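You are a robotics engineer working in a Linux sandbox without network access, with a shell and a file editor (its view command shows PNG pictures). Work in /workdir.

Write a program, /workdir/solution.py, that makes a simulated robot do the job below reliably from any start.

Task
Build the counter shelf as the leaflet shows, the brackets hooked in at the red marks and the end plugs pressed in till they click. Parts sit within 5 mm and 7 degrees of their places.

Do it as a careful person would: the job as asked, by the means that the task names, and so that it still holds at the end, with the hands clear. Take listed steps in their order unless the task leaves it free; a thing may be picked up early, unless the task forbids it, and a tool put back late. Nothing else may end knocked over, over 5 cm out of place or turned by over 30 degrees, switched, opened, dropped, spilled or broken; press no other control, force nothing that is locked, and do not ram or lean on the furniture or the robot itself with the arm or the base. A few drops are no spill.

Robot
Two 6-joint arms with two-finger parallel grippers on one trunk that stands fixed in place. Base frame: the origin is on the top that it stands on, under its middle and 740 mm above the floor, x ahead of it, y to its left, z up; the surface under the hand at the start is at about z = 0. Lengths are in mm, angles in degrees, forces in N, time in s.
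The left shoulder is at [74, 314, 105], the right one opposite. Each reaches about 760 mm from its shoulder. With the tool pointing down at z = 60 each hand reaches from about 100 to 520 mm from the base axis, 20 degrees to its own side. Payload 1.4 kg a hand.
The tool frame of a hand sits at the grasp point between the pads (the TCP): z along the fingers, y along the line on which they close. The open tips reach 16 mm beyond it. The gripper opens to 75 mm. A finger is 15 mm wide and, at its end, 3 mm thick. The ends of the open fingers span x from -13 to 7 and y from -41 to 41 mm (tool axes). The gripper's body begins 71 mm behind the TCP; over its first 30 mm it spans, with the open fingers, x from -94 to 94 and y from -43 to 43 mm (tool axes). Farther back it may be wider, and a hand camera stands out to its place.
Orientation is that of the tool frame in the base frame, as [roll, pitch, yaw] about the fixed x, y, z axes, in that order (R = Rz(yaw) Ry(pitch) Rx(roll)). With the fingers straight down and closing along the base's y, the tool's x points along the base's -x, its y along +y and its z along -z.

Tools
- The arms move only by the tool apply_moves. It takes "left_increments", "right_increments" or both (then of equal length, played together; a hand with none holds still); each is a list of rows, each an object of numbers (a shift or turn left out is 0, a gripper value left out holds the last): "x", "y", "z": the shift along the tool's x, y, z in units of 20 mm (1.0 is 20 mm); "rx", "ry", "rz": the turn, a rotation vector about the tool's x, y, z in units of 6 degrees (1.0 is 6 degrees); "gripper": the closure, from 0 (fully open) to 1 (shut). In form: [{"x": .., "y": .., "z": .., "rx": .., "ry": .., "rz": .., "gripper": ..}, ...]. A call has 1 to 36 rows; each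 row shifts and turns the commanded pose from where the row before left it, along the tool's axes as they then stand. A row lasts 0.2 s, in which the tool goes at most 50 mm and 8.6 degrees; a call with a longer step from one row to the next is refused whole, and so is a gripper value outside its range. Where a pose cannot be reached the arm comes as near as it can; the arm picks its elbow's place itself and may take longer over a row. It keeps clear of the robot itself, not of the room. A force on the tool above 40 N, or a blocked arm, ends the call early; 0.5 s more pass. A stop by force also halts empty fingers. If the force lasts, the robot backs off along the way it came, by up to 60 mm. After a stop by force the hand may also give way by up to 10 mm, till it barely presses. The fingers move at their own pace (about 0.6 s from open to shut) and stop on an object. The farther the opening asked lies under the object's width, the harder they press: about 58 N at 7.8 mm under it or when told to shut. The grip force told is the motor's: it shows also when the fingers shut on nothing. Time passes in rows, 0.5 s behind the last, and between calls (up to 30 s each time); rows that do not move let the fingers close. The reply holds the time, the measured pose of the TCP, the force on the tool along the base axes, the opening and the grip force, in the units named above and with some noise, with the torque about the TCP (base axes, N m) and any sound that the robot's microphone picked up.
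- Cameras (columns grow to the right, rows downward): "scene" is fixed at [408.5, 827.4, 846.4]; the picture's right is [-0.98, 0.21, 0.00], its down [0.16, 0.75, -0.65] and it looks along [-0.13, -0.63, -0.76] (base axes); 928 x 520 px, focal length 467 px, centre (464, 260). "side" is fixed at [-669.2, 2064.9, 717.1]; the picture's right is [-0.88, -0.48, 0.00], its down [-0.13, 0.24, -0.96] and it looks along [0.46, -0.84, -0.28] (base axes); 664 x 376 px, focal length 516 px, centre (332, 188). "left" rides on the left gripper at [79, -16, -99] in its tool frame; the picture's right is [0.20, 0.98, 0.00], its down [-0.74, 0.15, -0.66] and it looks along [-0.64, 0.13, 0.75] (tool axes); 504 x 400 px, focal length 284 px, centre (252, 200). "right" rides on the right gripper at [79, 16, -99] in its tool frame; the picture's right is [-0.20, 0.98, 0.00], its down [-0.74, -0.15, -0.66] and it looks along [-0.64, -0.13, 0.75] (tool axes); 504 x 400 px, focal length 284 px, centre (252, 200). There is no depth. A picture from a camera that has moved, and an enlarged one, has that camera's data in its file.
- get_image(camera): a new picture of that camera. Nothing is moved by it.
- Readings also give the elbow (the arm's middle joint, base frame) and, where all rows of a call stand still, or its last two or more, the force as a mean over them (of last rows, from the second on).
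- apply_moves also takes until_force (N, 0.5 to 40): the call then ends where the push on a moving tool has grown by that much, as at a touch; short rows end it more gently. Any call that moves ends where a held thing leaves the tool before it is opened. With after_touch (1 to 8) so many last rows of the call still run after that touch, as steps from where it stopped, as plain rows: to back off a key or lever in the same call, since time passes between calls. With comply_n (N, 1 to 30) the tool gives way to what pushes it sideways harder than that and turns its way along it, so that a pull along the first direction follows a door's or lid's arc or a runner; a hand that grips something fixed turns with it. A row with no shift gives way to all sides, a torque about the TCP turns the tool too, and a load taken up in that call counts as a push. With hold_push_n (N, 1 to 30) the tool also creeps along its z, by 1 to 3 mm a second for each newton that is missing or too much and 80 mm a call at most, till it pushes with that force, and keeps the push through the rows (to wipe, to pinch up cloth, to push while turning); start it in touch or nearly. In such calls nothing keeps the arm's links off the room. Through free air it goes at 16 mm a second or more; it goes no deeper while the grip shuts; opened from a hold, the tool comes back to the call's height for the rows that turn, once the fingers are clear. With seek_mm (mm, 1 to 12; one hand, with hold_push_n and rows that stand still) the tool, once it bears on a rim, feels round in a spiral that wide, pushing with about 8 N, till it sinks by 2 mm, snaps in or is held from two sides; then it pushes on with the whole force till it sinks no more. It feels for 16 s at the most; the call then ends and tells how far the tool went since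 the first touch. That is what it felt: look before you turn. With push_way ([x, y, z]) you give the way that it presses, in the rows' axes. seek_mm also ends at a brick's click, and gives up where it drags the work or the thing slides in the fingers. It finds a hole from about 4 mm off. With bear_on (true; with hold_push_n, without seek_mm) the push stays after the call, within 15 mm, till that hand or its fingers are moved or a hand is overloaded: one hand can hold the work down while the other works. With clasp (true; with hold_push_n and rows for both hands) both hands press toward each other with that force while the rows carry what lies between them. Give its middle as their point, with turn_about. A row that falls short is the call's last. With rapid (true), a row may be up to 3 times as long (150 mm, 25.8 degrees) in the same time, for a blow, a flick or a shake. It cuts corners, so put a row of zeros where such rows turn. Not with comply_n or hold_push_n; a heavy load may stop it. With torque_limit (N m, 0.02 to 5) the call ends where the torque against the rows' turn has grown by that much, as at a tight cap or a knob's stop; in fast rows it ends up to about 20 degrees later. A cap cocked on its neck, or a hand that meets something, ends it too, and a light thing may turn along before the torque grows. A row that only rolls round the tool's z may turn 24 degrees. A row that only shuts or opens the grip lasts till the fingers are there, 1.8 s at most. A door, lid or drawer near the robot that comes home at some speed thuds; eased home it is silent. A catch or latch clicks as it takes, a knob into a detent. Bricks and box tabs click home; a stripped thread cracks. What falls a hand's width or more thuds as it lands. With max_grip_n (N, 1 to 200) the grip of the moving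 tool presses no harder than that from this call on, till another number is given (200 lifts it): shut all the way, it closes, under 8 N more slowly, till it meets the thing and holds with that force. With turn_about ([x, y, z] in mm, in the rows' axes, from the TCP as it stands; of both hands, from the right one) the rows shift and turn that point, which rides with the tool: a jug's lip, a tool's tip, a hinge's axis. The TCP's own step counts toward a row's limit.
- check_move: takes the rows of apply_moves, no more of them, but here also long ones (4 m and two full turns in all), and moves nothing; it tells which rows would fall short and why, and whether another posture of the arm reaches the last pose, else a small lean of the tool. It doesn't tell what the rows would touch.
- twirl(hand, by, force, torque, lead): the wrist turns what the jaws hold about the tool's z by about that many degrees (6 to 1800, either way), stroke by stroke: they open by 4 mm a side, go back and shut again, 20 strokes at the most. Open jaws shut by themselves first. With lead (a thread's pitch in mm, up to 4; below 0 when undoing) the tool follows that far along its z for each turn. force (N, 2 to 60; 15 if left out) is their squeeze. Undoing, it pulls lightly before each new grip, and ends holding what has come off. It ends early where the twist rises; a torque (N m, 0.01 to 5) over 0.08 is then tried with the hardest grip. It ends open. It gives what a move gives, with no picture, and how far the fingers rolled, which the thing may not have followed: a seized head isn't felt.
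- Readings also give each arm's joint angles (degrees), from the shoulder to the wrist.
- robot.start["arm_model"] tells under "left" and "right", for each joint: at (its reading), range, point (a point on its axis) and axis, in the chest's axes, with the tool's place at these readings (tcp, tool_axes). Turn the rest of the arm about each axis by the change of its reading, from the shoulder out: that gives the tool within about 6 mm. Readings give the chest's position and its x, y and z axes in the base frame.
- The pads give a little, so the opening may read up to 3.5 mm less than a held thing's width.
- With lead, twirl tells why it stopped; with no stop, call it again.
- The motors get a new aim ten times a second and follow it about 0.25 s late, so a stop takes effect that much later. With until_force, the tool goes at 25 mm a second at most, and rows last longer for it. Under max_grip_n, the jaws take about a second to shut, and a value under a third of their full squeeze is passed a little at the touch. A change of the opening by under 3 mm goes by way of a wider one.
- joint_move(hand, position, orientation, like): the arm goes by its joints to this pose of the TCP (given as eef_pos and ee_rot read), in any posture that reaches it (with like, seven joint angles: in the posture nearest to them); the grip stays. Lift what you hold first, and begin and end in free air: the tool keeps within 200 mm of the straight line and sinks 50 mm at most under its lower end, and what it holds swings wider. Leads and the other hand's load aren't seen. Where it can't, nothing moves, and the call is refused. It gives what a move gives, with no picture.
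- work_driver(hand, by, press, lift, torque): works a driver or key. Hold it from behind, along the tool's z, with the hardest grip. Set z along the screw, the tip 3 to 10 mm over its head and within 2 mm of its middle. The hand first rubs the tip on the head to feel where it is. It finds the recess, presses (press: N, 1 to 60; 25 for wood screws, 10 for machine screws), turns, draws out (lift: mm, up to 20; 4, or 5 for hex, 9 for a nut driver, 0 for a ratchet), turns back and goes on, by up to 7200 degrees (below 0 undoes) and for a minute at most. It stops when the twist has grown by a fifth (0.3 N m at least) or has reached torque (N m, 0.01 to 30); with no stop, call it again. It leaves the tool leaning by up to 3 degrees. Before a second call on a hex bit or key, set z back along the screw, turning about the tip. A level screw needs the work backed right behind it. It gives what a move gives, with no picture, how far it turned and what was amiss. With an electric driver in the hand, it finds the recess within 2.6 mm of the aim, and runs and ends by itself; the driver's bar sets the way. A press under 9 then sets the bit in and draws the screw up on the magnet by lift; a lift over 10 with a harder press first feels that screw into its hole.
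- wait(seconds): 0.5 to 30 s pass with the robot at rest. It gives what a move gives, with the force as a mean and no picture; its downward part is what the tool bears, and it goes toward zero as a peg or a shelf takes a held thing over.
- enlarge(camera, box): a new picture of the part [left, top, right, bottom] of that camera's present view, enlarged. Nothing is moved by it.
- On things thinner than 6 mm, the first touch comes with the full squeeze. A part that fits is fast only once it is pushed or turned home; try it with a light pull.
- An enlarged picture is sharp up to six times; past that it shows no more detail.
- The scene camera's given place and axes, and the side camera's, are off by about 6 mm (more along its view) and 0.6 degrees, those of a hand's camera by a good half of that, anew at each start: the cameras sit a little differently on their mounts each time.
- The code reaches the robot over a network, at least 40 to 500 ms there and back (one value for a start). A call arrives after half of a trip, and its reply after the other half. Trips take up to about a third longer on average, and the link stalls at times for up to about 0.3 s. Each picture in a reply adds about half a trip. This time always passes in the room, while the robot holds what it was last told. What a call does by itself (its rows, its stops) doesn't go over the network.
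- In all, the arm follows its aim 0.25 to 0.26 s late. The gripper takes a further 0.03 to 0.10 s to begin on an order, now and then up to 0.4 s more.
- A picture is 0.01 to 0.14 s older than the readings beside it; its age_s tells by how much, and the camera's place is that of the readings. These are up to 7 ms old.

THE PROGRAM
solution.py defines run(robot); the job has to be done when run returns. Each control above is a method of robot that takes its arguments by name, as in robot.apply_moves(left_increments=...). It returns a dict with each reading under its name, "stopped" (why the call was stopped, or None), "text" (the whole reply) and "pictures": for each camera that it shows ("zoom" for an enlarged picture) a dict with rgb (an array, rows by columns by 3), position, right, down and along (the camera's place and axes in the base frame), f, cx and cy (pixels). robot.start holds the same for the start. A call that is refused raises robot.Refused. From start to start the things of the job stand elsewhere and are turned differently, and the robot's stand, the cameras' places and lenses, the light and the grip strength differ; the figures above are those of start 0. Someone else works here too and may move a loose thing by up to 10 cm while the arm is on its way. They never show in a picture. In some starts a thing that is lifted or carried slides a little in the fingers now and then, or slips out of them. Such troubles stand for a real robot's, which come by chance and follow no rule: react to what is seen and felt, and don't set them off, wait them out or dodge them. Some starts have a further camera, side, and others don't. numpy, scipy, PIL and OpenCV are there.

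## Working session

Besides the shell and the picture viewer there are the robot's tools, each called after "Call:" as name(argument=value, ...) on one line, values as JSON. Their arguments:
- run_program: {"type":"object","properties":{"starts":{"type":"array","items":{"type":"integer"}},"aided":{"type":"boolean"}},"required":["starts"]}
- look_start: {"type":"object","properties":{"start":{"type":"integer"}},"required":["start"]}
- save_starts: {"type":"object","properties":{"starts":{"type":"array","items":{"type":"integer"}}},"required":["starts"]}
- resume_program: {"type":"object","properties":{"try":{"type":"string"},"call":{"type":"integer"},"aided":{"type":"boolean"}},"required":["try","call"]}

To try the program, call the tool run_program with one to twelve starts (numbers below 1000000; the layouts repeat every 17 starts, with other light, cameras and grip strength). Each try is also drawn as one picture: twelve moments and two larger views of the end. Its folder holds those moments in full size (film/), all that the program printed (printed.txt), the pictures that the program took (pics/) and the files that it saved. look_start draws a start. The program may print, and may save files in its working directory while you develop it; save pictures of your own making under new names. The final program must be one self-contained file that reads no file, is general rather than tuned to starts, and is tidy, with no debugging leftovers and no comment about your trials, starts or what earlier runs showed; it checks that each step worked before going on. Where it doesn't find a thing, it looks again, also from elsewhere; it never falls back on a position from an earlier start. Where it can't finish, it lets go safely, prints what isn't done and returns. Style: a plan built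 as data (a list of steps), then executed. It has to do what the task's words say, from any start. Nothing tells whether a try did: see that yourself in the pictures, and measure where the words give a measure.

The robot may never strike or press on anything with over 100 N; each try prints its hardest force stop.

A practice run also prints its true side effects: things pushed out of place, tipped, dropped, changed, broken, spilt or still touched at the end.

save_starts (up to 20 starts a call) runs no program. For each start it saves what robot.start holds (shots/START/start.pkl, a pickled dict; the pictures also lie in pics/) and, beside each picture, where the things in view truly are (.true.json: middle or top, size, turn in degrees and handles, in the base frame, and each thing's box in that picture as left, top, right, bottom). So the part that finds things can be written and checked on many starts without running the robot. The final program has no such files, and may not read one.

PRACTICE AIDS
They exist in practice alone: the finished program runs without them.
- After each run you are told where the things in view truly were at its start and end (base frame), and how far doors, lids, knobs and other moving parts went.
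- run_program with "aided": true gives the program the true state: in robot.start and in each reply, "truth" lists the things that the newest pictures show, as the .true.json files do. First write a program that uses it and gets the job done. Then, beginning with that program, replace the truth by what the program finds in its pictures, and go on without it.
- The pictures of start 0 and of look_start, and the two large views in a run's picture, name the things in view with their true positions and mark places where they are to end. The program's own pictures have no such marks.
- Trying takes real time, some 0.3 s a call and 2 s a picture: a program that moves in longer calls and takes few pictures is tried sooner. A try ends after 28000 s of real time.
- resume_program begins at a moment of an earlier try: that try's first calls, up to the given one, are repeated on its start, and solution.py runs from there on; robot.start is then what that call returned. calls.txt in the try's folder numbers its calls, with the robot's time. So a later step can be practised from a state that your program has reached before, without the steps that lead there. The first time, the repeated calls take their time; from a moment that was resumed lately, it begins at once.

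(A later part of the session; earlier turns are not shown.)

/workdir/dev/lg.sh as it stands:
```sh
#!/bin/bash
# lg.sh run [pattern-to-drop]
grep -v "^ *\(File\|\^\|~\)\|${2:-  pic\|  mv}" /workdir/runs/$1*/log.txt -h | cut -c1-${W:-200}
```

```bash
cd /workdir; cat src/f_motion.py src/e_arm.py
```

```text
class Failed(Exception):
    """A step didn't work."""


class Barred(Failed):
    """The robot can't make a move."""


class Lost(Exception):
    """A thing isn't where it was."""


class Arm:
    """One arm: where it is, where it may go, and the calls that move it."""

    def __init__(self, world, name, side):
        self.world, self.name, self.side = world, name, side
        self.shoulder = shift(60, 300 * side, 105.1)
        self.base = Body("base", None, self.shoulder @ shift(1.3, -1.3, -1.2) @ turn(y=-0.96))
        self.links = [Body("link", Shape([rod_piece(*r[1:]) for r in rods(side) if r[0] == k]), parent=self.base) for k in range(5)]
        self.linkage = Linkage(self.base, self.links)
        self.hand = Body(name + " hand", PALM, parent=self.linkage)
        self.fingers = [Body("finger", FINGERS[s], parent=self.hand) for s in (-1, 1)]
        self.wrist = Body("link", Shape([rod_piece(*r[1:]) for r in rods(side) if r[0] == 6]), parent=self.hand)
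        self.balls = {}
        for link, a, b, radius in rods(side)[1:]:
            centres = np.linspace(a, b, 2 + int(norm(np.subtract(a, b)) / (0.8 * radius)))
            self.balls.setdefault(link, []).extend([*c, radius] for c in centres)
        self.balls = {link: grouped(np.array(balls, float)) for link, balls in self.balls.items()}
        self.held, self.rough, self.shut, self.adrift = None, False, False, False
        self.motors, self.command, self.bias, self.carrying = None, None, np.zeros(6), np.zeros(3)
        self.rest = np.array([30 * side, -35, 90, 60, 0, 0.0])
        self.tremor = np.array([side, 1, -1, 1, side, side])
        start, belief = world.robot.start, world.belief
        self.read(start)
        picture = start["pictures"][name]
        self.camera = Body(name, None, inv(self.shoulder @ self.reading) @ camera_pose(picture), self.hand)
        self.lens = Lens(picture, self.camera)
        belief.loosen(self.base, (3.5, 2, 2, 0.25, 0.3, 0.25))
        belief.loosen(self.linkage, (0.3, 0.3, 0.3, 0.5, 1.3, 1.6))
        belief.loosen(self.hand, (0.7, 0.25))
        belief.loosen(self.camera, (3.8, 0.35))
        shared = np.zeros(len(belief.cov))
        shared[belief.own(self.base)][[0, 2]], shared[belief.own(self.linkage)][3] = (13, -2.5), 3.5
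        belief.cov += np.outer(shared, shared)

    def read(self, reply):
        self.reading = inv(self.shoulder) @ shift(*reply[self.name + "_eef_pos"]) @ turn(*reply[self.name + "_ee_rot"])
        told, exact = reply[self.name + "_joint angles"], joints(self.reading)
        told = np.array([-self.side * told[0], told[1], told[3], told[4], self.side * (told[5] - 90), -self.side * told[6]])
        self.motors = exact if abs(exact - told).max() < 0.3 else told
        self.gap, self.force = reply[self.name + "_finger_gap"], np.array(reply[self.name + "_ft_force"])
        if self.command is None:
            self.command = self.reading
        lag = ((self.motors - self.commanded) / friction(self.motors)).clip(-1, 1)
        self.linkage.angles = self.motors + FLEX * gravity(link_frames(self.motors)[0]) + BACKLASH * lag
        self.linkage.displace(self.linkage.errors, 0)
        for finger, s in zip(self.fingers, (-1, 1)):
            finger.local = shift(y=s * self.gap / 2)

    def stirred(self, before):
        """After a move from a posture: what was known of the hand's own small error fades."""
        keep = np.exp(-self.sweep(self.motors, before) / 250) * 0.93
        self.hand.local = blend(np.eye(4), self.hand.local, keep)
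        self.world.belief.loosen(self.hand, np.sqrt(1 - keep ** 2) * np.array([0.7, 0.25]), keep=keep)
        if self.held:
            self.world.belief.loosen(self.held, (0.4, 0.05, 0.4, 0.1, 0.5, 0.1), self.hand.pose)

    @property
    def q(self):
        return self.linkage.angles + self.linkage.errors

    @property
    def commanded(self):
        """The motor angles that the robot was last told."""
        q = joints(self.command)
        return q if np.isfinite(q).all() else self.motors

    @property
    def bodies(self):
        return [self.hand, self.wrist, *self.fingers, *self.links]

    @property
    def other(self):
        return self.world.arms[self.world.arms[0] is self]

    def hand_at(self, T, gap):
        """The hand's bodies as they would stand at a pose."""
        places = [T, T] + [T @ shift(y=s * min(gap, 75) / 2) for s in (-1, 1)]
        return [Body(b.name, b.shape, place) for b, place in zip(self.bodies, places)]

    def ghost(self, q, gap=None):
        """The arm's bodies as they would stand in a posture."""
        frames = self.base.pose @ link_frames(q)[0]
        return self.hand_at(frames[6], self.gap if gap is None else gap) + [Body(b.name, b.shape, T) for b, T in zip(self.links, frames)]

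    def posture(self, T):
        return joints(inv(self.base.pose) @ T)

    def leeway(self, q):
        return leeway(q - self.linkage.errors)

    def hand_balls(self, gap):
        fingers = [moved(shift(y=s * min(gap, 75) / 2), shell(FINGERS[s]))[0] for s in (-1, 1)]
        return np.vstack([self.balls[6], shell(PALM), *fingers])

    def room(self, q, blockers, gap=None, load=None, enough=25.0, hand=True):
        """How far the arm, with a load (groups of balls in the tool frame), stays from the solids and from itself."""
        frames = self.base.pose @ link_frames(q)
        hand = self.hand_balls(self.gap if gap is None else gap) if hand else self.balls[6]
        hand = hand if load is None else np.vstack([hand, load])
        rooms = [clearance(hand, frames[:, 6], blockers, enough)]
        rooms += [clearance(self.balls[k], frames[:, k], blockers, enough) for k in range(1, 5)]
        rooms += [(clearance(balls, np.linalg.solve(frames[:, k], frames[:, 6]), self.links[k].shape.planes) - 5) * enough / 13
                  for k, balls in enumerate((hand, hand, load)) if balls is not None]
        rooms.append(clearance(hand, frames[:, 6], FEET.planes) * enough / 13)
        return np.min(rooms, 0)

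    def apart(self, q, ghost, gap, enough=40.0):
        """How far the arm stays from the other arm's ghost; links count as bulkier than they are, as the robot wants."""
        frames = self.base.pose @ link_frames(q)
        balls = self.hand_balls(gap)
        rooms = [clearance(balls, frames[:, 6], solids(ghost[:4]), enough), clearance(balls, frames[:, 6], solids(ghost[4:]), enough + 22) - 22]
        return np.min(rooms + [clearance(self.balls[k], frames[:, k], solids(ghost), enough + 22) - 22 for k in range(1, 5)], 0)

    def empty(self):
        """Whether the fingers have shut on nothing."""
        return self.gap < 5

    def load(self):
        return moved(self.held.local, shell(self.held.shape))[0] if self.held else None

    def sweep(self, a, b):
        """About how far (mm) the fastest point of the arm goes between postures."""
        return norm((b - a) * (8, 8, 6, 4.5, 3.5, 3.5 if self.held else 2))

    def height(self, q, load):
        """The lowest point of the hand and its load."""
        balls = np.vstack([self.hand_balls(self.gap)] + ([] if load is None else [load])).reshape(-1, 4)
        T = self.base.pose @ tool_pose(q)
        return (T[:, 2, :3] @ balls[:, :3].T - balls[:, 3]).min(1) + T[:, 2, 3]

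    def way_out(self, start, margin):
        """Postures that lead out of a tight place by the roomiest small steps."""
        blockers, load, path = self.world.blockers(self), self.load(), [start]
        for _ in range(30):
            steps = RANDOM.standard_normal((80, 6)) * (1, 1, 1.3, 1.8, 2.2, 3) + 1.5 * (path[-1] - path[-2:][0])
            q = path[-1] + 12 * steps / self.sweep(steps, 0)[:, None]
            room = self.room(q, blockers, None, load, margin + 3) - 99 * ~(leeway(joints(tool_pose(q - self.linkage.errors))) > 1)
            k = (room + 0.1 * self.sweep(q, start) + 0.15 * self.height(q, load)).argmax()
            if room[k] < 0:
                break
            path.append(q[k])
            if room[k] > margin:
                break
        return path

    def route(self, goal, margin):
        """Postures from the present one to the goal."""
        path = self.connect(self.q, goal, margin, 200)
        for _ in range(2):
            if not path:
                head, tail = (self.way_out(q, margin) for q in (self.q, goal))
                path = self.connect(head[-1], tail[-1], margin, 500)
                path = path and head[:-1] + path + tail[-2::-1]
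        if not path:
            raise Failed(f"no free way for the {self.name} arm")
        return path

    def connect(self, start, goal, margin, attempts, high=100):
        """Postures from one to another, joined by free straight stretches that keep high; or None."""
        blockers, load = self.world.blockers(self), self.load()
        ends, lows = self.room([start, goal], blockers, None, load, margin + 3), self.height([start, goal], load)

        def free(a, b):
            q = np.linspace(a, b, 2 + int(self.sweep(a, b) / 12))[1:]
            gone = np.column_stack([self.sweep(q, start), self.sweep(q, goal)])
            bad = self.room(q, blockers, None, load, margin + 3) < np.minimum(margin, (ends + 0.1 * gone).min(1) - 1.5)
            bad |= self.height(q, load) < np.minimum(high, (lows + 0.15 * gone).min(1) - 12)
            bad |= np.isnan(joints(tool_pose(q - self.linkage.errors))[:, 1])
            return q[:np.append(bad, True).argmax()], len(q)

        def joined(a, b):
            q, count = free(a, b)
            return len(q) == count

        if joined(start, goal):
            return [start, goal]
        trees = [[[start]], [[goal]]]
        for attempt in range(attempts):
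            target = start + RANDOM.random() * (goal - start) + (0, -15, -10, 0, 0, 0)
            target = target + RANDOM.standard_normal(6) * (15 + attempt / 10)
            if attempt % 3 == 2:
                tree = trees[1 - attempt % 2]
                target = tree[RANDOM.integers(len(tree))][-1] + RANDOM.standard_normal(6) * (5, 5, 6, 9, 9, 12)
            target = np.clip(target, LOW + 4 + self.linkage.errors, HIGH - 4 + self.linkage.errors)
            found = []
            for tree in (trees if attempt % 2 else trees[::-1]):
                branch = tree[self.sweep(np.array([b[-1] for b in tree]), target).argmin()]
                q, count = free(branch[-1], target)
                if not len(q):
                    break
                tree += [branch + [p] for p in q[::-1][::10]][::-1]
                found.append(len(q) == count)
                target = q[-1]
            if found[1:] == [True]:
                break
        else:
            return None
        path = trees[0][-1] + trees[1][-1][-2::-1]
        for _ in range(14):
            i, j = sorted(RANDOM.integers(len(path) - 1, size=2))
            a, b = (path[k] + RANDOM.random() * (path[k + 1] - path[k]) for k in (i, j))
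            if i < j and joined(a, b):
                path = path[:i + 1] + [a, b] + path[j + 1:]
        return path

    def led(self, aims):
        """The aims, with each joint led by as much as it will trail."""
        lead, result = self.commanded - self.motors, []
        limits = np.linspace(friction(aims[0]), friction(aims[-1]), len(aims))
        for q, step, limit in zip(aims, np.diff(aims, axis=0, prepend=aims[:1]), limits):
            lead = (lead + 2 * step).clip(-limit, limit)
            result.append(q + lead)
        return np.array(result)

    def paced(self, path, mm=35.0, degrees=7.0):
        """The aims for a path, easing in and out, and slow where it is tight."""
        counts = [2 + int(self.sweep(a, b) / 6) for a, b in zip(path, path[1:])]
        postures, aims = (np.vstack(list(map(np.linspace, q, q[1:], counts))) for q in (path, [self.aim(q) for q in path]))
        q = self.led(aims)
        T = tool_pose(q)
        turned = norm(rotvec(T[1:, :3, :3] @ T[:-1, :3, :3].transpose(0, 2, 1)))
        steps = np.max([norm(np.diff(T[:, :3, 3], axis=0)) / mm, turned / degrees, abs(np.diff(q, axis=0)).max(1) / 11], 0)
        steps *= np.interp(self.room(postures[1:], self.world.blockers(self), load=self.load()), (6, 20), (3.5, 1))
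        done = np.r_[0, np.cumsum(steps + 1e-9)]
        pace = np.ones(int(np.ceil(done[-1] + 2.2)))
        pace[[1, -2]], pace[[0, -1]] = 0.65, 0.25
        return np.column_stack([np.interp(np.cumsum(pace) / pace.sum() * done[-1], done, column) for column in q.T])

    def aim(self, q, push=0):
        """The motor angles to command for a posture, bearing the load and pushing at its middle, else at the TCP."""
        frames = link_frames(q)[0]
        point = apply(frames[6] @ self.held.local, self.held.centre) if self.held else frames[6, :3, 3]
        bearing = torques(frames, point, (0, 0, PARTS[self.held.name].weight if self.held else 0))
        pushing = torques(frames, point, np.broadcast_to(push, 3))
        return q - self.linkage.errors - (FLEX + DROOP) * gravity(frames) + GIVE * bearing + (GIVE + FLEX) * pushing

    def rows(self, aims):
        """The rows that command these motor angles, one after the other."""
        rows = []
        for T in tool_pose(np.clip(aims, LOW - 0.8, HIGH + 0.8)):
            step, self.command = inv(self.command) @ T, T
            rows.append(dict(zip(("x", "y", "z", "rx", "ry", "rz"), np.r_[step[:3, 3] / 20, rotvec(step) / 6].tolist())))
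        return rows

    def stand_off(self, T):
        """A pose near T, and in a straight line from it, that leaves room for a coarse move."""
        lengths, ways = np.array([5, 10, 16, 24, 32, 44, 58, 74]), unit(grid(*[(0, -1, 1)] * 3))
        ways = np.vstack([ways, -T[:3, 2]])
        q = self.posture(np.array([[shift(*way * length) @ T for way in ways] for length in lengths]))
        within = self.leeway(q) > 1.5
        room = np.full(within.shape, -99.0)
        room[within] = self.room(q[within], self.world.blockers(self), load=self.load())
        score = np.where(np.minimum.accumulate(room) > room[0, 0] - 0.5, np.minimum(room, 21), -99) - 0.06 * lengths[:, None]
        length, way = np.unravel_index(score.argmax(), score.shape)
        return self.base.pose @ tool_pose(q[length, way]) if score.max() > max(room[0, 0], 0) + 1.5 else T

    def go(self, goal):
        """Moves to a posture by a free way. It may end some millimetres off."""
        if self.room(self.q, self.world.blockers(self), load=self.load())[0] < 14:
            with contextlib.suppress(Barred):
                self.glide(self.stand_off(self.hand.pose), pace=4, strength=1.6, fade=4)
        for margin in (22, 30, 40):
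            with contextlib.suppress(*[Barred] * (margin < 40)):
                self.world.play({self: self.paced(self.route(goal, margin))})
                break
        self.bias *= 0.4
        if self.adrift:
            self.realign()

    def within_range(self, q):
        """The posture nearest to q that the joints allow; the other joints keep the tool's place."""
        over = q - np.clip(q, LOW + self.linkage.errors, HIGH + self.linkage.errors)
        if not abs(over).max() < 8:
            raise Barred(f"out of the {self.name} arm's reach")
        if over.any():
            frames = link_frames(q)[0]
            J = np.linalg.solve(screws(frames[6]), joint_screws(frames)) * np.repeat((1, 1.5), 3)[:, None]
            q = q - over + np.linalg.lstsq(J * (over == 0), J @ over, rcond=None)[0]
        return q

    def line(self, T, push=0, pace=3.0, strength=2.6, fade=10, tremor=1.0):
        """The aims for a straight move that ends with a push. A fading tremor keeps the joints from sticking."""
        start = self.hand.pose
        way = difference(start, T)
        count = int(max(norm(way[:3]), 3 * norm(way[3:])) / pace) + 1
        q = self.posture(np.array([blend(start, T, (k + 1) / count) for k in range(count)]) @ inv(self.hand.local))
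        q = np.array([self.within_range(p) for p in q])
        aims, limit = np.array([self.aim(p, self.carrying) for p in q]), friction(q[-1])
        lead = (1 - 0.4 * tremor) * np.clip(q - self.q, -limit, limit)
        pushing = np.linspace(aims[-1], self.aim(q[-1], self.carrying + push), 5 if np.any(push) else 1)
        aims = np.vstack([aims + lead, pushing[1:], pushing[[-1] * (fade + 1)]])
        size = tremor * np.r_[np.full(len(aims) - fade - 1, min(2.0, strength)), np.linspace(strength, 0.9, fade), 0]
        return aims + self.bias + (size * (-1) ** np.arange(len(aims))[::-1])[:, None] * self.tremor * limit

    def glide(self, T, **options):
        """Moves straight to a pose, with less tremor where there is no room for it. Gives how far off it ends."""
        for tremor in (1.0, 0.6, 0.0):
            with contextlib.suppress(*[Barred] * (tremor > 0)):
                self.world.play({self: self.line(T, tremor=tremor, **options)}, rapid=True)
                return difference(self.hand.pose, T)

    def hover(self, T, **options):
        """Glides to a pose in free air, and aims the better from now on for how far off it ends."""
        miss = self.glide(T, **options)
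        self.learn(T)
        return miss

    def learn(self, T, share=0.45):
        off = np.nan_to_num(self.posture(T @ inv(self.hand.local)) - self.q)
        self.bias = np.clip(0.9 * self.bias + share * off, -2.5, 2.5)

    def set_gap(self, gap):
        if gap == 0 or self.shut or abs(self.gap - gap) > 2:
            self.shut = gap == 0
            if self.sweep(self.commanded, self.aim(self.q)) > 12:
                with contextlib.suppress(Barred):
                    self.world.play({self: self.aim(self.q)[None]}, rapid=True)
            self.world.call("apply_moves", **{self.name + "_increments": [{"gripper": 1 - min(gap, 75) / 75}]})

    def realign(self):
        """In free air, makes the robot's commanded pose and the one kept here the same again."""
        command = tool_pose(np.clip(self.aim(self.q), LOW + 1, HIGH - 1))
        T = self.shoulder @ command
        angles = Rotation.from_matrix(T[:3, :3]).as_euler("xyz", degrees=True)
        with contextlib.suppress(Barred):
            if not self.world.call("joint_move", hand=self.name, position=T[:3, 3].tolist(), orientation=angles.tolist())["stopped"]:
                self.command, self.adrift = command, False
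# ---------------------------------------------------------------------------
# The arms: kinematics and bulk
# ---------------------------------------------------------------------------

LOW = np.array([-145, -80, 24, -87, -87, -117.0])
HIGH = np.array([145, 110, 168, 87, 87, 117.0])
JOINT_AXES = (2, 1, 1, 1, 2, 0)
LINKS = [np.eye(4), shift(20), shift(z=264) @ turn(y=-90), shift(245, 0, 60), shift(74), np.eye(4)]
TOOL = turn(y=90) @ shift(44, 0, 166.3)
WEIGHTS = [(1, (0, 0, 132), 13.7), (2, (120, 0, 55), 9.8), (3, (45, 0, 20), 4.4), (4, (10, 0, 0), 3.9), (6, (-35, 0, -110), 7.4)]
FLEX = np.array([0, 0.05, 0.06, 0.44, 0.66, 0])                 # degrees per N m, not read by the motors
BACKLASH = np.array([0.2, 0.08, 0.02, 0.07, 0.11, 0.08])        # degrees
FRICTION = np.array([0.45, 0.6, 0.4, 1.2, 1.2, 1.1])            # degrees by which a joint trails its aim
DRAG = np.array([0, 0.11, 0.13, 0, 0, 0])                       # more of it, per N m that the joint bears
DROOP = np.array([0, 0.05, 0.02, 0.2, 0, 0])                    # degrees per N m by which a motor rests below its aim
GIVE = np.degrees(1 / np.array([80, 80, 80, 10, 10, 10.0]))     # degrees per N m by which a motor yields
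GROUP = 10


def link_frames(q):
    """The frames of the six links and of the tool, from the shoulder (postures x 7 x 4 x 4)."""
    q = np.radians(np.reshape(q, (-1, 6)))
    frames, T = np.empty((len(q), 7, 4, 4)), np.eye(4)
    for k, axis in enumerate(JOINT_AXES):
        R, i, j = np.tile(np.eye(4), (len(q), 1, 1)), (axis + 1) % 3, (axis + 2) % 3
        R[:, i, i] = R[:, j, j] = np.cos(q[:, k])
        R[:, j, i], R[:, i, j] = np.sin(q[:, k]), -np.sin(q[:, k])
        frames[:, k] = T = T @ LINKS[k] @ R
    frames[:, 6] = T @ TOOL
    return frames


def tool_pose(q):
    return link_frames(q)[:, 6].reshape(*np.shape(q)[:-1], 4, 4)


def joints(T):
    """The joint angles for tool poses; NaN where a pose is out of reach."""
    x, y, z = (T[..., :3, k] for k in range(3))
    wrist = T[..., :3, 3] - 166.3 * z - 44 * x
    base = np.arctan2(wrist[..., 1], wrist[..., 0])
    out = np.stack([np.cos(base), np.sin(base), 0 * base], -1)
    left = np.cross((0, 0, 1), out)
    yaw = np.arcsin(np.clip((z * left).sum(-1), -1, 1))
    pitch = np.arctan2(-z[..., 2], (z * out).sum(-1))
    roll = np.arctan2((x * left).sum(-1), (y * left).sum(-1))
    radius = np.hypot(wrist[..., 0], wrist[..., 1])
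    u, w = radius - 20 - 74 * np.cos(pitch), wrist[..., 2] + 74 * np.sin(pitch)
    forearm = np.hypot(245, 60)
    cosine = (u * u + w * w - 264 ** 2 - forearm ** 2) / (2 * 264 * forearm)
    bend = np.arccos(np.where((abs(cosine) < 1) & (radius > 90), cosine, np.nan))
    shoulder = np.arctan2(u, w) - np.arctan2(forearm * np.sin(bend), 264 + forearm * np.cos(bend))
    elbow = bend + np.arctan2(60, 245)
    return wrap(np.degrees(np.stack([base, shoulder, elbow, pitch + np.pi / 2 - shoulder - elbow, yaw, roll], -1)))


def leeway(q):
    """How far the joints are from their nearest limit."""
    return np.nan_to_num(np.minimum(q - LOW, HIGH - q).min(-1), nan=-99)


def joint_screws(frames):
    """The screw of a degree of each joint (6 x 6)."""
    axes = frames[range(6), :3, JOINT_AXES]
    return np.vstack([np.radians(np.cross(frames[:6, :3, 3], axes)).T, axes.T])


def torques(frames, point, force):
    """The joint torques (N m) of a force (N) at a point."""
    return np.asarray(force) @ sway(np.array([point]))[0] @ joint_screws(frames) * (0.18 / np.pi)


def gravity(frames):
    """The joint torques of the arm's own weight."""
    return sum(torques(frames, apply(frames[link], point), (0, 0, -weight)) * (np.arange(6) <= link)
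               for link, point, weight in WEIGHTS)


def friction(q):
    """By how much each joint trails its aim in a posture."""
    return FRICTION + DRAG * abs(gravity(link_frames(q)[0]))


class Linkage(Body):
    """The joints of an arm. Its six freedoms are the errors of their angles."""

    def __init__(self, base, links):
        super().__init__("joints", parent=base)
        self.links, self.angles, self.errors = links, np.zeros(6), np.array([-0.1, 0.2, 0, 0, 1.0, 0.1])

    @property
    def setting(self):
        return self.errors

    def displace(self, setting, twist):
        self.errors = setting + twist
        self.frames = link_frames(self.angles + self.errors)[0]
        self.local = self.frames[6]
        for link, T in zip(self.links, self.frames):
            link.local = T

    def screws(self):
        return joint_screws(self.parent.pose @ self.frames)


def rods(side):
    """The arm's bulk: (link, one end, other end, radius); link 6 is the tool."""
    return [(0, (0, 0, -70), (10, 0, 0), 46), (1, (0, 0, 0), (0, 0, 264), 44), (2, (0, 0, 0), (55, 0, 55), 50),
            (2, (45, 0, 58), (245, 0, 60), 38), (3, (0, 0, 0), (70, 0, 35), 38), (4, (0, 0, 0), (30, 0, 0), 33),
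            (6, (-44, 0, -115), (-44, 0, -165), 31), (6, (-82, 0, -90), (-82, 0, -100), 15),
            (6, (-5, -8 * side, -121), (70, -18 * side, -121), 11), (6, (85, -18 * side, -107), (89, -18 * side, -111), 18)]


def rod_piece(a, b, radius):
    a, b = np.array(a, float), np.array(b, float)
    T = frame(a, b - a, (0.01, 1, 0.02))
    ends = (-0.8 * radius, norm(b - a) + 0.8 * radius)
    return apply(T, np.vstack([ring(0, 0, z, 1.04 * radius) for z in ends])), GREY, 0


def finger_shape(s, levels, creased=True):
    """The finger on the side s of the tool's y, from (range of x, thickness, z); its pad lies at y = 0."""
    levels = [(x, (0, thickness * s), z) for x, thickness, z in levels]
    return Shape([(layers(a, b), GREY, 0) for a, b in zip(levels, levels[1:])], creased=creased)


FINGERS = {s: finger_shape(s, [((-7, 7), 3.2, 16), ((-29, 8), 7, -13), ((-45, 8), 15, -32), ((-66, 8), 20, -43),
                               ((-94, 8), 23, -49), ((-94, 8), 26, -68)]) for s in (-1, 1)}
TIPS = {s: finger_shape(s, [((-6.2, 5.7), 2.5, 14.3), ((-28, 7.5), 6.3, -14.3), ((-39.1, 7.1), 14, -32)], False)
        for s in (-1, 1)}
PALM = Shape([(box((-95, 10), 43, (-90, -63)), GREY, 0)])
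FEET = Shape([(box((18, 102), (y - 106, y + 106), (0, 62)), GREY, 0) for y in (-300, 300)])    # the robot keeps its hands out


def thinned(points, spacing):
    """Some of the points, about this far apart; the first ones are preferred."""
    kept, distance = [], np.full(len(points), np.inf)
    while distance.max() > 0.7 * spacing:
        kept.append(points[distance.argmax()])
        distance = np.minimum(distance, norm(points - kept[-1]))
    return np.array(kept)


def grouped(balls):
    """Balls (x, y, z, radius) in groups of near neighbours (groups x GROUP x 4)."""
    if len(balls) <= GROUP:
        return balls[None, np.arange(GROUP) % len(balls)]
    balls = balls[np.argsort(balls[:, np.ptp(balls[:, :3], axis=0).argmax()])]
    half = GROUP * int(np.ceil(len(balls) / GROUP / 2))
    return np.vstack([grouped(balls[:half]), grouped(balls[half:])])


@functools.cache
def shell(shape):
    """Groups of points all over a shape."""
    points = thinned(np.vstack([shape.corners, shape.point, shape.skin]), np.clip(shape.radius / 6, 6, 18))
    return grouped(np.column_stack([points, np.zeros(len(points))]))


def moved(T, balls):
    """Balls under poses (poses x ... x 4)."""
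    T = np.reshape(T, (-1, 4, 4))
    centres = (balls[..., :3].reshape(-1, 3) @ T[:, :3, :3].transpose(0, 2, 1) + T[:, None, :3, 3])
    centres = centres.reshape(len(T), *balls.shape[:-1], 3)
    return np.concatenate([centres, np.broadcast_to(balls[..., 3:], (*centres.shape[:-1], 1))], -1)


def clearance(groups, frames, planes, enough=25.0):
    """For each pose, how far groups of balls that ride on it stay from the solids, up to enough."""
    frames = np.reshape(frames, (-1, 4, 4))
    if len(frames) > 600:
        return np.concatenate([clearance(groups, part, planes, enough) for part in np.array_split(frames, len(frames) // 300)])
    result = np.full(len(frames), float(enough))
    centres = (groups[..., :3].min(1) + groups[..., :3].max(1)) / 2
    radii = (norm(groups[..., :3] - centres[:, None]) + groups[..., 3]).max(1)
    middle = centres.mean(0)
    reach = (norm(centres - middle) + radii).max() + enough
    places = frames[:, :3, :3] @ middle + frames[:, :3, 3]
    which, piece = np.nonzero((places @ planes[:, :, :3].transpose(1, 2, 0) + planes[:, :, 3].T[:, None]).max(0) < reach)
    local = (planes[piece] @ frames[which]).transpose(1, 0, 2).astype(np.float32)
    pair, group = np.nonzero((local[..., :3] @ centres.T.astype(np.float32) + local[..., 3:]).max(0) < radii + enough)
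    near, balls = local.transpose(1, 0, 2)[pair], groups[group].astype(np.float32)
    distance = (near[..., :3] @ balls[..., :3].transpose(0, 2, 1) + near[..., 3:]).max(1) - balls[..., 3]
    np.minimum.at(result, which[pair], distance.min(1, initial=enough))
    return result
```

```bash
cd /workdir; for s in 106 114; do echo "#### $s"; W=170 dev/lg.sh 030_start$s "  pic\|  mv\|CHECKP" | awk '/===== left plug 0/{p=1} p' | head -90; done
```

```text
#### 106
 1270 c916 ===== left plug 0
 1270 c916 [282.4 638.8 11.0] 1.24 ['left']
 1270 c916 [135.7 -260.4 12.0] 3.25 ['right', 'left']
 1270 c916 leg left [0.0 -4.6 12.9] [0.0 0.8 -0.6] [0.0 -0.6 -0.8] 25.80 0.77 18.00 0.00
 1280 c922 re-found plug 8 0.74 0.83
 1280 c922 pre [-16.9 4.1 16.1 -0.2 -0.7 -1.2]
 1285 c925 pre [0.4 4.7 3.7 0.0 -0.4 -0.9]
 1289 c928 pre [-0.5 -0.0 -3.6 -0.6 -0.3 -0.4]
 1294 c930 at [2.2 1.8 -5.7 0.1 -0.1 -0.2]
 1298 c932 at [-0.3 1.1 -5.0 0.0 0.2 -0.1]
 1301 c934 at [0.8 1.9 -0.7 0.3 0.2 0.2]
 1307 c935 gap 29.00 25.80
 1311 c938 back 34.00 [-4.4 -7.2 -2.5 -1.2 0.4 0.1]
 1311 c938 FAILED <prog.Body object at 0x7fb151345e50>
 1311 c938    why Lost ['plug'] ['fit_part', 'take', 'pick', 'grip', 'shut_on']
 1319 c944 re-found left tray 8 0.00 0.66
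 1319 c946 ===== left plug 1
 1335 c954 try plug [283.7 643.3 11.9] [0.0 0.0 1.0] -10.74 0.76 2
 1335 c954 try plug [283.6 643.3 11.9] [-0.0 -0.0 1.0] 169.14 0.76 2
 1335 c954 try plug [300.3 544.7 19.2] [0.0 -0.2 1.0] 80.21 0.06 0
 1335 c954 try plug [295.9 546.1 20.1] [0.0 0.2 1.0] -99.08 0.47 1
 1335 c954 try plug [375.0 611.1 19.2] [-0.1 -0.2 1.0] -94.03 0.34 0
 1335 c954 try plug [319.2 541.4 20.0] [-0.0 0.2 1.0] -98.42 0.39 1
 1335 c954 try plug [414.3 342.6 12.1] [-0.0 -0.0 1.0] 168.13 0.32 0
 1335 c954 try plug [353.0 589.8 21.2] [-0.1 -0.1 1.0] 84.67 0.44 1
 1335 c954 SURVEY rounds 2 missing [] cpu 4.78
 1352 c958 [283.7 643.2 11.9] 1.53 ['left', 'left']
 1352 c958 [135.7 -260.3 12.0] 3.40 ['right', 'left']
 1352 c958 leg left [-2.4 0.0 14.8] [-0.3 0.0 -1.0] [1.0 0.0 -0.3] 19.80 0.76 18.00 0.00
 1360 c962 pre [1.4 -0.1 13.7 0.7 -0.4 1.6]
 1364 c965 pre [1.0 2.6 2.1 0.3 -0.4 -0.5]
 1369 c967 at [1.8 0.0 0.2 0.1 -0.1 0.2]
 1370 c968 gap 19.10 19.80
 1374 c970 lift [0.1 -1.0 1.1 0.1 -0.2 0.1]
 1374 c971 slid [0.6 0.1 0.0 0.0 -0.9 -0.0]
 1374 c971 leg left [0.0 1.6 18.9] [0.0 -0.8 -0.6] [0.0 0.6 -0.8] 25.80 0.47 18.00 0.00
 1387 c975 slid [0.5 0.0 0.6 0.0 -0.7 -0.0]
 1397 c979 down [2.5 -3.0 -1.0 -0.6 -0.3 0.4]
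 1401 c982 back 34.00 [-0.9 -0.5 0.9 0.2 0.3 0.2]
 1407 c987 pre [-7.0 8.9 11.4 1.2 -0.2 0.0]
 1412 c990 pre [-4.7 2.0 -0.5 0.6 0.4 -2.1]
 1416 c993 pre [-0.8 1.2 -1.0 -0.1 -0.2 0.0]
 1421 c995 at [-2.1 -1.1 0.2 0.1 0.0 -0.0]
 1424 c997 at [2.0 -0.2 -0.6 0.2 0.1 0.4]
 1425 c998 gap 24.80 25.80
 1429 c1000 lift [-1.1 0.1 0.9 0.3 0.2 -0.1]
 1429 c1001 slid [-0.1 0.4 -0.3 0.5 0.1 -0.1]
 1436 c1004 slid [0.0 -0.2 0.1 0.6 0.0 -0.1]
 1436 c1007 first [0.5 1.4 14.3] doubt [0.2 0.3 0.2]
 1441 c1012 miss [1.9 0.6 2.6] doubt [0.2 0.3 0.2]
 1445 c1017 miss [1.5 0.6 2.1] doubt [0.2 0.3 0.2]
 1449 c1019 miss [0.2 1.1 2.3] doubt [0.4 0.7 0.5]
 1454 c1022 re-found plug 3 0.61 0.81
 1454 c1024 stage 1 [0.4 0.2 1.0] [-1.2 0.3 -0.8]
 1460 c1027 back 34.00 [-0.0 0.5 -5.0 0.2 1.0 -0.2]
 1460 c1030 final [0.1 0.8 0.8] [-0.1 -0.1 -0.8 -0.3 4.3 0.0] True
 1472 c1037 press 6 [-0.3 -0.1 3.2] True
 1474 c1039 press 10 [-0.3 -0.6 8.3] True
 1475 c1041 press 14 [-0.2 0.6 14.4] True
 1483 c1047 ===== right plug 0
 1483 c1047 [135.3 -260.0 12.3] inf []
 1483 c1047 [135.3 -260.0 12.3] inf []
 1483 c1047 [135.3 -260.0 12.3] inf []
 1483 c1047 FAILED <prog.Body object at 0x7fb151345b50>
 1483 c1047    why Lost ['plug'] ['fit_part', 'choose']
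 1497 c1051 ===== right plug 1
 1514 c1059 try plug [135.1 -259.3 12.4] [-0.0 0.0 1.0] -158.69 0.74 2
 1514 c1059 try plug [313.4 543.8 22.1] [0.1 -0.0 1.0] 81.22 0.33 0
 1514 c1059 try plug [301.9 545.1 20.1] [-0.0 0.2 1.0] -101.14 0.52 1
 1514 c1059 try plug [294.6 546.7 19.3] [0.1 -0.1 1.0] 79.93 0.52 1
 1514 c1059 try plug [349.9 535.7 19.6] [0.0 -0.2 1.0] 83.29 0.56 1
 1514 c1059 try plug [263.0 413.1 20.4] [0.1 -0.3 0.9] 76.37 0.12 0
 1514 c1059 try plug [327.4 539.2 17.9] [0.2 0.2 1.0] -100.16 0.55 1
 1514 c1059 try plug [310.8 496.6 20.4] [0.1 0.0 1.0] 88.25 0.28 0
 1514 c1059 SURVEY rounds 2 missing [] cpu 5.12
 1522 c1061 [135.1 -259.5 12.3] inf []
 1522 c1061 [135.1 -259.5 12.3] inf []
 1522 c1061 [135.1 -259.5 12.3] inf []
 1522 c1061 FAILED <prog.Body object at 0x7fb151367a50>
 1522 c1061    why Lost ['plug'] ['fit_part', 'choose']
 1534 c1065 ===== right plug 2
 1548 c1073 try plug [310.1 -211.8 19.6] [0.0 -0.0 1.0] -92.55 0.00 0
 1548 c1073 try plug [308.7 -213.6 22.9] [-0.1 -0.0 1.0] -92.60 0.22 0
 1548 c1073 try plug [337.3 -171.9 20.4] [-0.2 -0.0 1.0] -80.96 0.41 0
 1548 c1073 try plug [292.6 546.7 19.4] [0.1 -0.2 1.0] 82.17 0.57 1
 1548 c1073 try plug [327.8 -211.5 24.6] [-0.0 0.0 1.0] -87.10 0.00 0
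 1548 c1073 try plug [333.6 -214.0 24.8] [-0.1 -0.0 1.0] -92.13 0.04 0
 1548 c1073 try plug [135.9 -259.8 12.1] [-0.0 -0.0 1.0] 18.87 0.91 1
 1548 c1073 try plug [307.7 494.0 18.1] [-0.0 -0.0 1.0] 177.94 0.48 1
 1564 c1081 try plug [135.5 -259.7 12.0] [-0.0 0.0 1.0] -158.58 0.92 3
#### 114
 1359 c865 ===== left plug 0
 1359 c865 [252.0 468.2 20.0] 1.10 ['left']
 1359 c865 [125.8 -238.4 12.2] 3.30 ['right', 'left']
 1359 c865 leg left [0.0 7.6 15.9] [0.0 -0.8 -0.6] [0.0 0.6 -0.8] 25.80 0.63 18.00 0.00
 1369 c871 re-found plug 8 0.64 0.76
 1369 c871 pre [-2.3 -3.8 26.2 -1.3 1.6 -5.2]
 1374 c874 pre [-0.1 -3.2 -0.3 -1.2 0.8 -0.3]
 1380 c876 at [-0.0 0.6 -0.4 -0.1 -0.2 0.2]
 1382 c877 gap 24.90 25.80
 1386 c879 lift [-1.3 -0.3 0.8 -0.0 0.7 -0.1]
 1386 c880 slid [-0.1 5.0 0.3 -4.0 0.1 -0.1]
 1386 c880 ===== left plug 1
 1386 c880 [252.3 471.5 58.6] 0.38 ['left']
 1386 c880 leg left [-0.1 13.4 16.5] [-0.0 -0.8 -0.6] [0.0 0.6 -0.8] 25.30 1.00 18.00 0.00
 1393 c883 slid [0.0 0.1 -0.1 -0.4 -0.1 -0.3]
 1393 c886 re-found plug 3 0.00 0.81
 1393 c886 first [0.4 0.8 19.3] doubt [0.3 0.3 0.3]
 1400 c891 miss [0.0 0.3 1.1] doubt [0.2 0.2 0.2]
 1407 c896 stage 1 [0.2 0.7 2.3] [-0.5 -0.1 1.5]
 1414 c899 back 34.00 [-1.7 0.8 -0.8 0.6 0.8 0.3]
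 1414 c902 final [0.1 0.1 0.9] [0.2 0.2 -0.9 -0.1 1.4 0.3] True
 1428 c909 press 6 [0.8 -0.6 5.8] True
 1430 c911 press 10 [0.1 0.8 9.5] True
 1432 c913 press 14 [0.5 -0.5 13.9] True
 1442 c919 ===== right plug 0
 1442 c919 [125.8 -238.4 12.2] 2.45 ['right', 'right']
 1442 c919 leg right [7.0 0.0 20.2] [-0.5 0.0 -0.9] [-0.9 0.0 0.5] 19.80 0.60 18.00 0.00
 1450 c923 pre [12.0 7.0 17.3 0.3 -0.2 0.6]
 1455 c926 pre [-3.2 -2.7 3.4 -0.3 0.8 0.6]
 1459 c929 pre [-1.0 -1.5 1.0 -0.3 0.0 0.2]
 1465 c931 at [1.0 1.7 -1.3 0.1 -0.5 0.1]
 1468 c933 at [-0.5 0.4 -0.4 0.1 0.1 0.1]
 1469 c934 gap 19.00 19.80
 1474 c936 lift [-2.8 -0.5 2.8 -0.3 0.9 -0.0]
 1474 c937 slid [0.0 0.0 0.0 0.0 0.0 0.0]
 1474 c937 leg right [0.0 -1.9 18.4] [0.0 0.8 -0.6] [0.0 -0.6 -0.8] 25.80 0.47 18.00 0.00
 1483 c942 slid [0.0 0.0 0.0 0.0 0.0 0.0]
 1494 c946 down [0.5 0.6 -2.9 -0.0 0.3 -0.1]
 1499 c949 back 34.00 [-4.3 1.2 -2.1 0.8 1.1 -0.3]
 1506 c954 pre [-7.8 -0.2 15.2 0.1 0.3 -1.0]
 1511 c957 pre [-2.8 1.7 -2.2 0.4 0.3 -0.1]
 1516 c959 at [-0.6 -0.0 -2.3 -0.0 0.2 -0.2]
 1520 c961 at [-1.7 0.5 -1.6 0.2 0.3 -0.1]
 1522 c962 gap 24.90 25.80
 1526 c964 lift [-2.2 1.2 -2.8 0.5 1.0 -0.1]
 1526 c965 slid [-0.0 0.2 -0.7 -0.2 0.1 0.1]
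 1530 c967 STOPPED apply_moves stopped in row 10 (right hand): the held thing left the tool; the commanded pose is now the measured one
 1530 c967 SOUND heard: thud
 1530 c967 FAILED <prog.Body object at 0x7fcaf6250950>
 1530 c967    why Lost ['plug'] ['fit_part', 'run', 'approach', 'go', 'play', 'play', 'send', 'call']
 1536 c971 back 34.00 [-8.6 -0.6 1.3 0.5 1.7 -1.1]
 1543 c979 ===== right plug 1
 1557 c987 try plug [228.2 -344.4 12.0] [-0.0 0.0 1.0] 167.14 0.64 1
 1557 c987 try plug [348.4 -204.2 20.6] [-0.1 0.1 1.0] -86.46 0.26 1
 1557 c987 try plug [347.4 -323.5 22.2] [0.1 -0.1 1.0] -92.51 0.31 1
 1557 c987 try plug [389.3 -324.5 23.4] [0.1 -0.0 1.0] 88.73 0.21 0
 1557 c987 try plug [496.3 -198.3 20.5] [-0.0 -0.1 1.0] 87.81 0.14 0
 1557 c987 try plug [461.6 -247.9 19.6] [-0.1 -0.1 1.0] 91.97 0.00 0
 1557 c987 try plug [478.2 -248.8 19.9] [0.0 0.2 1.0] -86.76 0.24 1
 1557 c987 try plug [469.0 -325.5 21.8] [-0.1 0.3 0.9] -86.88 0.14 0
 1569 c994 try plug [233.3 -345.4 12.3] [0.0 -0.0 -1.0] 172.95 0.57 3
 1569 c994 try plug [232.6 -344.0 19.0] [-0.0 0.0 1.0] 174.29 0.71 3
 1569 c994 try plug [351.9 448.1 19.5] [-0.0 0.1 1.0] -84.90 0.32 0
 1569 c994 try plug [354.2 -205.4 19.0] [0.0 0.0 1.0] -90.03 0.25 1
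 1569 c994 try plug [488.8 498.6 20.3] [-0.0 -0.0 1.0] 92.01 0.13 0
 1569 c994 try plug [481.6 -246.5 19.8] [-0.1 0.2 1.0] -90.53 0.25 1
 1569 c994 try plug [457.5 -246.4 19.5] [-0.1 -0.0 1.0] 89.92 0.00 0
 1569 c994 try plug [320.4 -320.9 18.7] [0.1 1.0 0.0] -15.81 0.20 0
 1569 c994 SURVEY rounds 3 missing [] cpu 10.42
 1578 c996 [232.5 -344.2 19.0] 2.05 ['right', 'right']
 1578 c996 leg right [-1.9 0.0 14.6] [-0.3 0.0 -0.9] [0.9 0.0 -0.3] 19.80 0.76 18.00 0.00
 1586 c1002 re-found plug 3 0.45 0.62
 1586 c1002 re-found plug 8 0.62 0.74
 1586 c1002 pre [-3.0 1.7 15.8 -3.1 -0.8 -3.9]
 1591 c1005 pre [-2.7 2.5 0.1 -1.3 1.0 -0.1]
 1597 c1007 at [0.7 -1.6 1.0 -0.4 -0.4 -0.1]
 1599 c1008 gap 18.80 19.80
 1603 c1010 lift [-3.5 0.5 -0.3 0.2 1.0 -0.1]
 1603 c1011 re-found plug 3 0.52 0.64
 1603 c1011 slid [-0.2 0.1 2.5 -0.0 -7.5 0.1]
 1603 c1011 ===== right plug 2
 1603 c1011 [238.9 -342.8 54.0] 1.62 ['right', 'right']
 1603 c1011 leg right [-0.4 0.1 16.0] [-0.2 -0.0 -1.0] [1.0 0.0 -0.2] 19.30 1.00 18.00 0.00
 1603 c1011 leg right [0.0 1.9 18.4] [0.0 -0.8 -0.6] [0.0 0.6 -0.8] 25.80 0.47 18.00 0.00
 1607 c1014 slid [-0.3 0.0 4.7 -0.0 -0.6 0.0]
 1617 c1018 down [1.3 -1.6 0.6 -0.3 -0.2 0.0]
 1622 c1021 back 34.00 [-2.2 1.2 -0.2 0.3 0.9 0.2]
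 1629 c1026 pre [-7.2 -1.0 9.3 0.4 0.3 0.8]
 1634 c1029 re-found plug 8 0.43 0.58
 1634 c1029 pre [0.3 3.9 0.4 1.0 1.1 -2.3]
```

```bash
cd /workdir; for s in 114; do echo "#### $s"; W=150 dev/lg.sh 030_start$s "  pic\|  mv\|CHECKP\|try " | awk '/c1029 pre/{p=1} p' | head -120; done; echo; echo "### 116";  W=150 dev/lg.sh 030_start116 "  pic\|  mv\|CHECKP\|try \| pre \| at " | awk '/===== left plug 0/{p=1} p' | head -50
```

```text
#### 114
 1634 c1029 pre [0.3 3.9 0.4 1.0 1.1 -2.3]
 1639 c1031 at [0.4 -0.6 0.0 -0.2 -0.1 0.1]
 1640 c1032 gap 24.60 25.80
 1645 c1034 lift [-2.3 2.3 -0.5 0.8 0.6 -0.0]
 1645 c1035 re-found plug 3 0.56 0.65
 1645 c1035 slid [0.2 -4.3 -14.9 -2.1 -0.1 0.4]
 1645 c1035 ===== right plug 3
 1645 c1035 [360.0 -445.8 66.2] inf []
 1645 c1035 [360.0 -445.8 66.2] inf []
 1645 c1035 [360.0 -445.8 66.2] inf []
 1645 c1035 FAILED 
 1645 c1035    why Lost [] ['fit_part', 'choose']
 1652 c1039 ===== right plug 4
 1652 c1039 [359.6 -446.1 66.2] inf []
 1652 c1039 [359.6 -446.1 66.2] inf []
 1652 c1039 [359.6 -446.1 66.2] inf []
 1652 c1039 FAILED 
 1652 c1039    why Lost [] ['fit_part', 'choose']
 1659 c1043 ===== right plug 5
 1659 c1043 [359.4 -446.2 66.4] inf []
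 1659 c1043 [359.4 -446.2 66.4] inf []
 1659 c1043 [359.4 -446.2 66.4] inf []
 1659 c1043 FAILED 
 1659 c1043    why Lost [] ['fit_part', 'choose']
 1666 c1047 ===== right plug 6
 1666 c1047 [359.4 -446.2 66.7] inf []
 1666 c1047 [359.4 -446.2 66.7] inf []
 1666 c1047 [359.4 -446.2 66.7] inf []
 1666 c1047 FAILED 
 1666 c1047    why Lost [] ['fit_part', 'choose']
 1676 c1055 END cpu 204.04 MB 379

### 116
 1323 c871 ===== left plug 0
 1323 c871 [165.3 444.0 11.0] 1.23 ['left', 'left']
 1323 c871 [288.1 -449.4 11.1] 1.28 ['right', 'left']
 1323 c871 leg left [0.0 1.0 17.9] [0.0 -0.2 -1.0] [0.0 1.0 -0.2] 25.80 0.67 18.00 0.00
 1341 c883 gap 25.00 25.80
 1345 c885 lift [-1.5 -2.0 -0.2 -0.2 0.0 0.4]
 1345 c886 slid [-0.0 1.4 0.5 0.6 0.1 0.0]
 1345 c886 leg left [0.0 4.6 18.9] [0.0 -0.8 -0.6] [0.0 0.6 -0.8] 25.80 0.49 18.00 0.00
 1355 c890 slid [-0.0 0.2 0.2 -0.1 0.1 -0.0]
 1365 c894 down [2.3 -1.0 0.1 -0.3 -0.1 0.3]
 1370 c897 back 34.00 [1.4 1.3 0.4 0.3 -0.0 0.4]
 1385 c907 gap 25.00 25.80
 1389 c909 lift [-0.3 -0.8 -0.3 0.5 0.3 0.1]
 1389 c910 slid [-0.1 -0.1 -0.4 1.8 0.1 -0.0]
 1394 c913 slid [0.0 -0.0 1.0 0.4 -0.1 -0.2]
 1394 c916 first [1.5 5.5 16.9] doubt [0.2 0.3 0.2]
 1400 c921 miss [0.2 1.1 1.0] doubt [0.2 0.3 0.2]
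 1406 c924 re-found plug 8 0.74 0.85
 1406 c926 stage 1 [0.4 0.9 1.6] [0.7 -0.5 3.1]
 1412 c929 back 34.00 [-1.2 -0.1 -1.6 0.7 0.1 -0.0]
 1412 c932 final [0.5 0.5 0.5] [0.2 -0.6 -0.4 0.2 3.5 0.2] True
 1424 c939 press 6 [0.9 -1.2 5.2] True
 1426 c941 press 10 [0.2 0.0 7.1] True
 1427 c943 press 14 [0.4 1.0 11.1] True
 1436 c949 ===== right plug 0
 1436 c949 [288.2 -449.5 11.2] 1.33 ['right', 'right']
 1436 c949 leg right [0.0 2.0 17.9] [0.0 0.2 -1.0] [0.0 -1.0 -0.2] 25.80 0.61 18.00 0.00
 1451 c959 gap 25.00 25.80
 1455 c961 lift [-2.1 0.0 -0.7 0.2 0.5 -0.1]
 1455 c962 slid [-0.1 -0.5 -0.3 -0.7 0.0 0.0]
 1455 c962 leg right [0.0 -7.6 18.9] [0.0 0.8 -0.6] [0.0 -0.6 -0.8] 25.80 0.49 18.00 0.00
 1466 c966 slid [-0.0 -0.3 0.5 0.2 0.0 -0.0]
 1476 c970 down [1.2 0.4 -0.4 0.2 -0.1 -0.1]
 1481 c973 back 34.00 [0.0 -3.3 -0.4 -0.5 0.1 -0.2]
 1499 c985 gap 24.70 25.80
 1503 c987 lift [-1.6 -3.4 -3.3 -0.5 0.3 0.0]
 1503 c988 slid [-0.0 -0.8 0.0 -2.0 0.0 -0.0]
 1509 c991 slid [0.0 -0.3 0.1 2.0 -0.0 0.0]
 1509 c993 first [3.0 5.2 16.5] doubt [0.3 1.2 0.4]
 1517 c995 watcher True
 1523 c1007 miss [0.3 0.7 0.4] doubt [0.2 0.2 0.1]
 1530 c1012 re-found plug 3 0.52 0.78
 1530 c1014 stage 1 [0.3 0.8 1.4] [0.6 0.7 2.4]
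 1536 c1017 back 34.00 [-2.3 -1.3 -2.2 -0.5 0.5 -0.1]
 1536 c1022 final [0.3 0.6 1.3] [-0.2 0.1 -1.2 0.9 2.2 0.2] True
 1550 c1029 press 6 [-0.1 0.0 4.5] True
 1552 c1031 press 10 [1.1 0.2 11.1] True
 1553 c1033 press 14 [0.5 0.5 13.4] True
 1569 c1045 END cpu 156.07 MB 331
```

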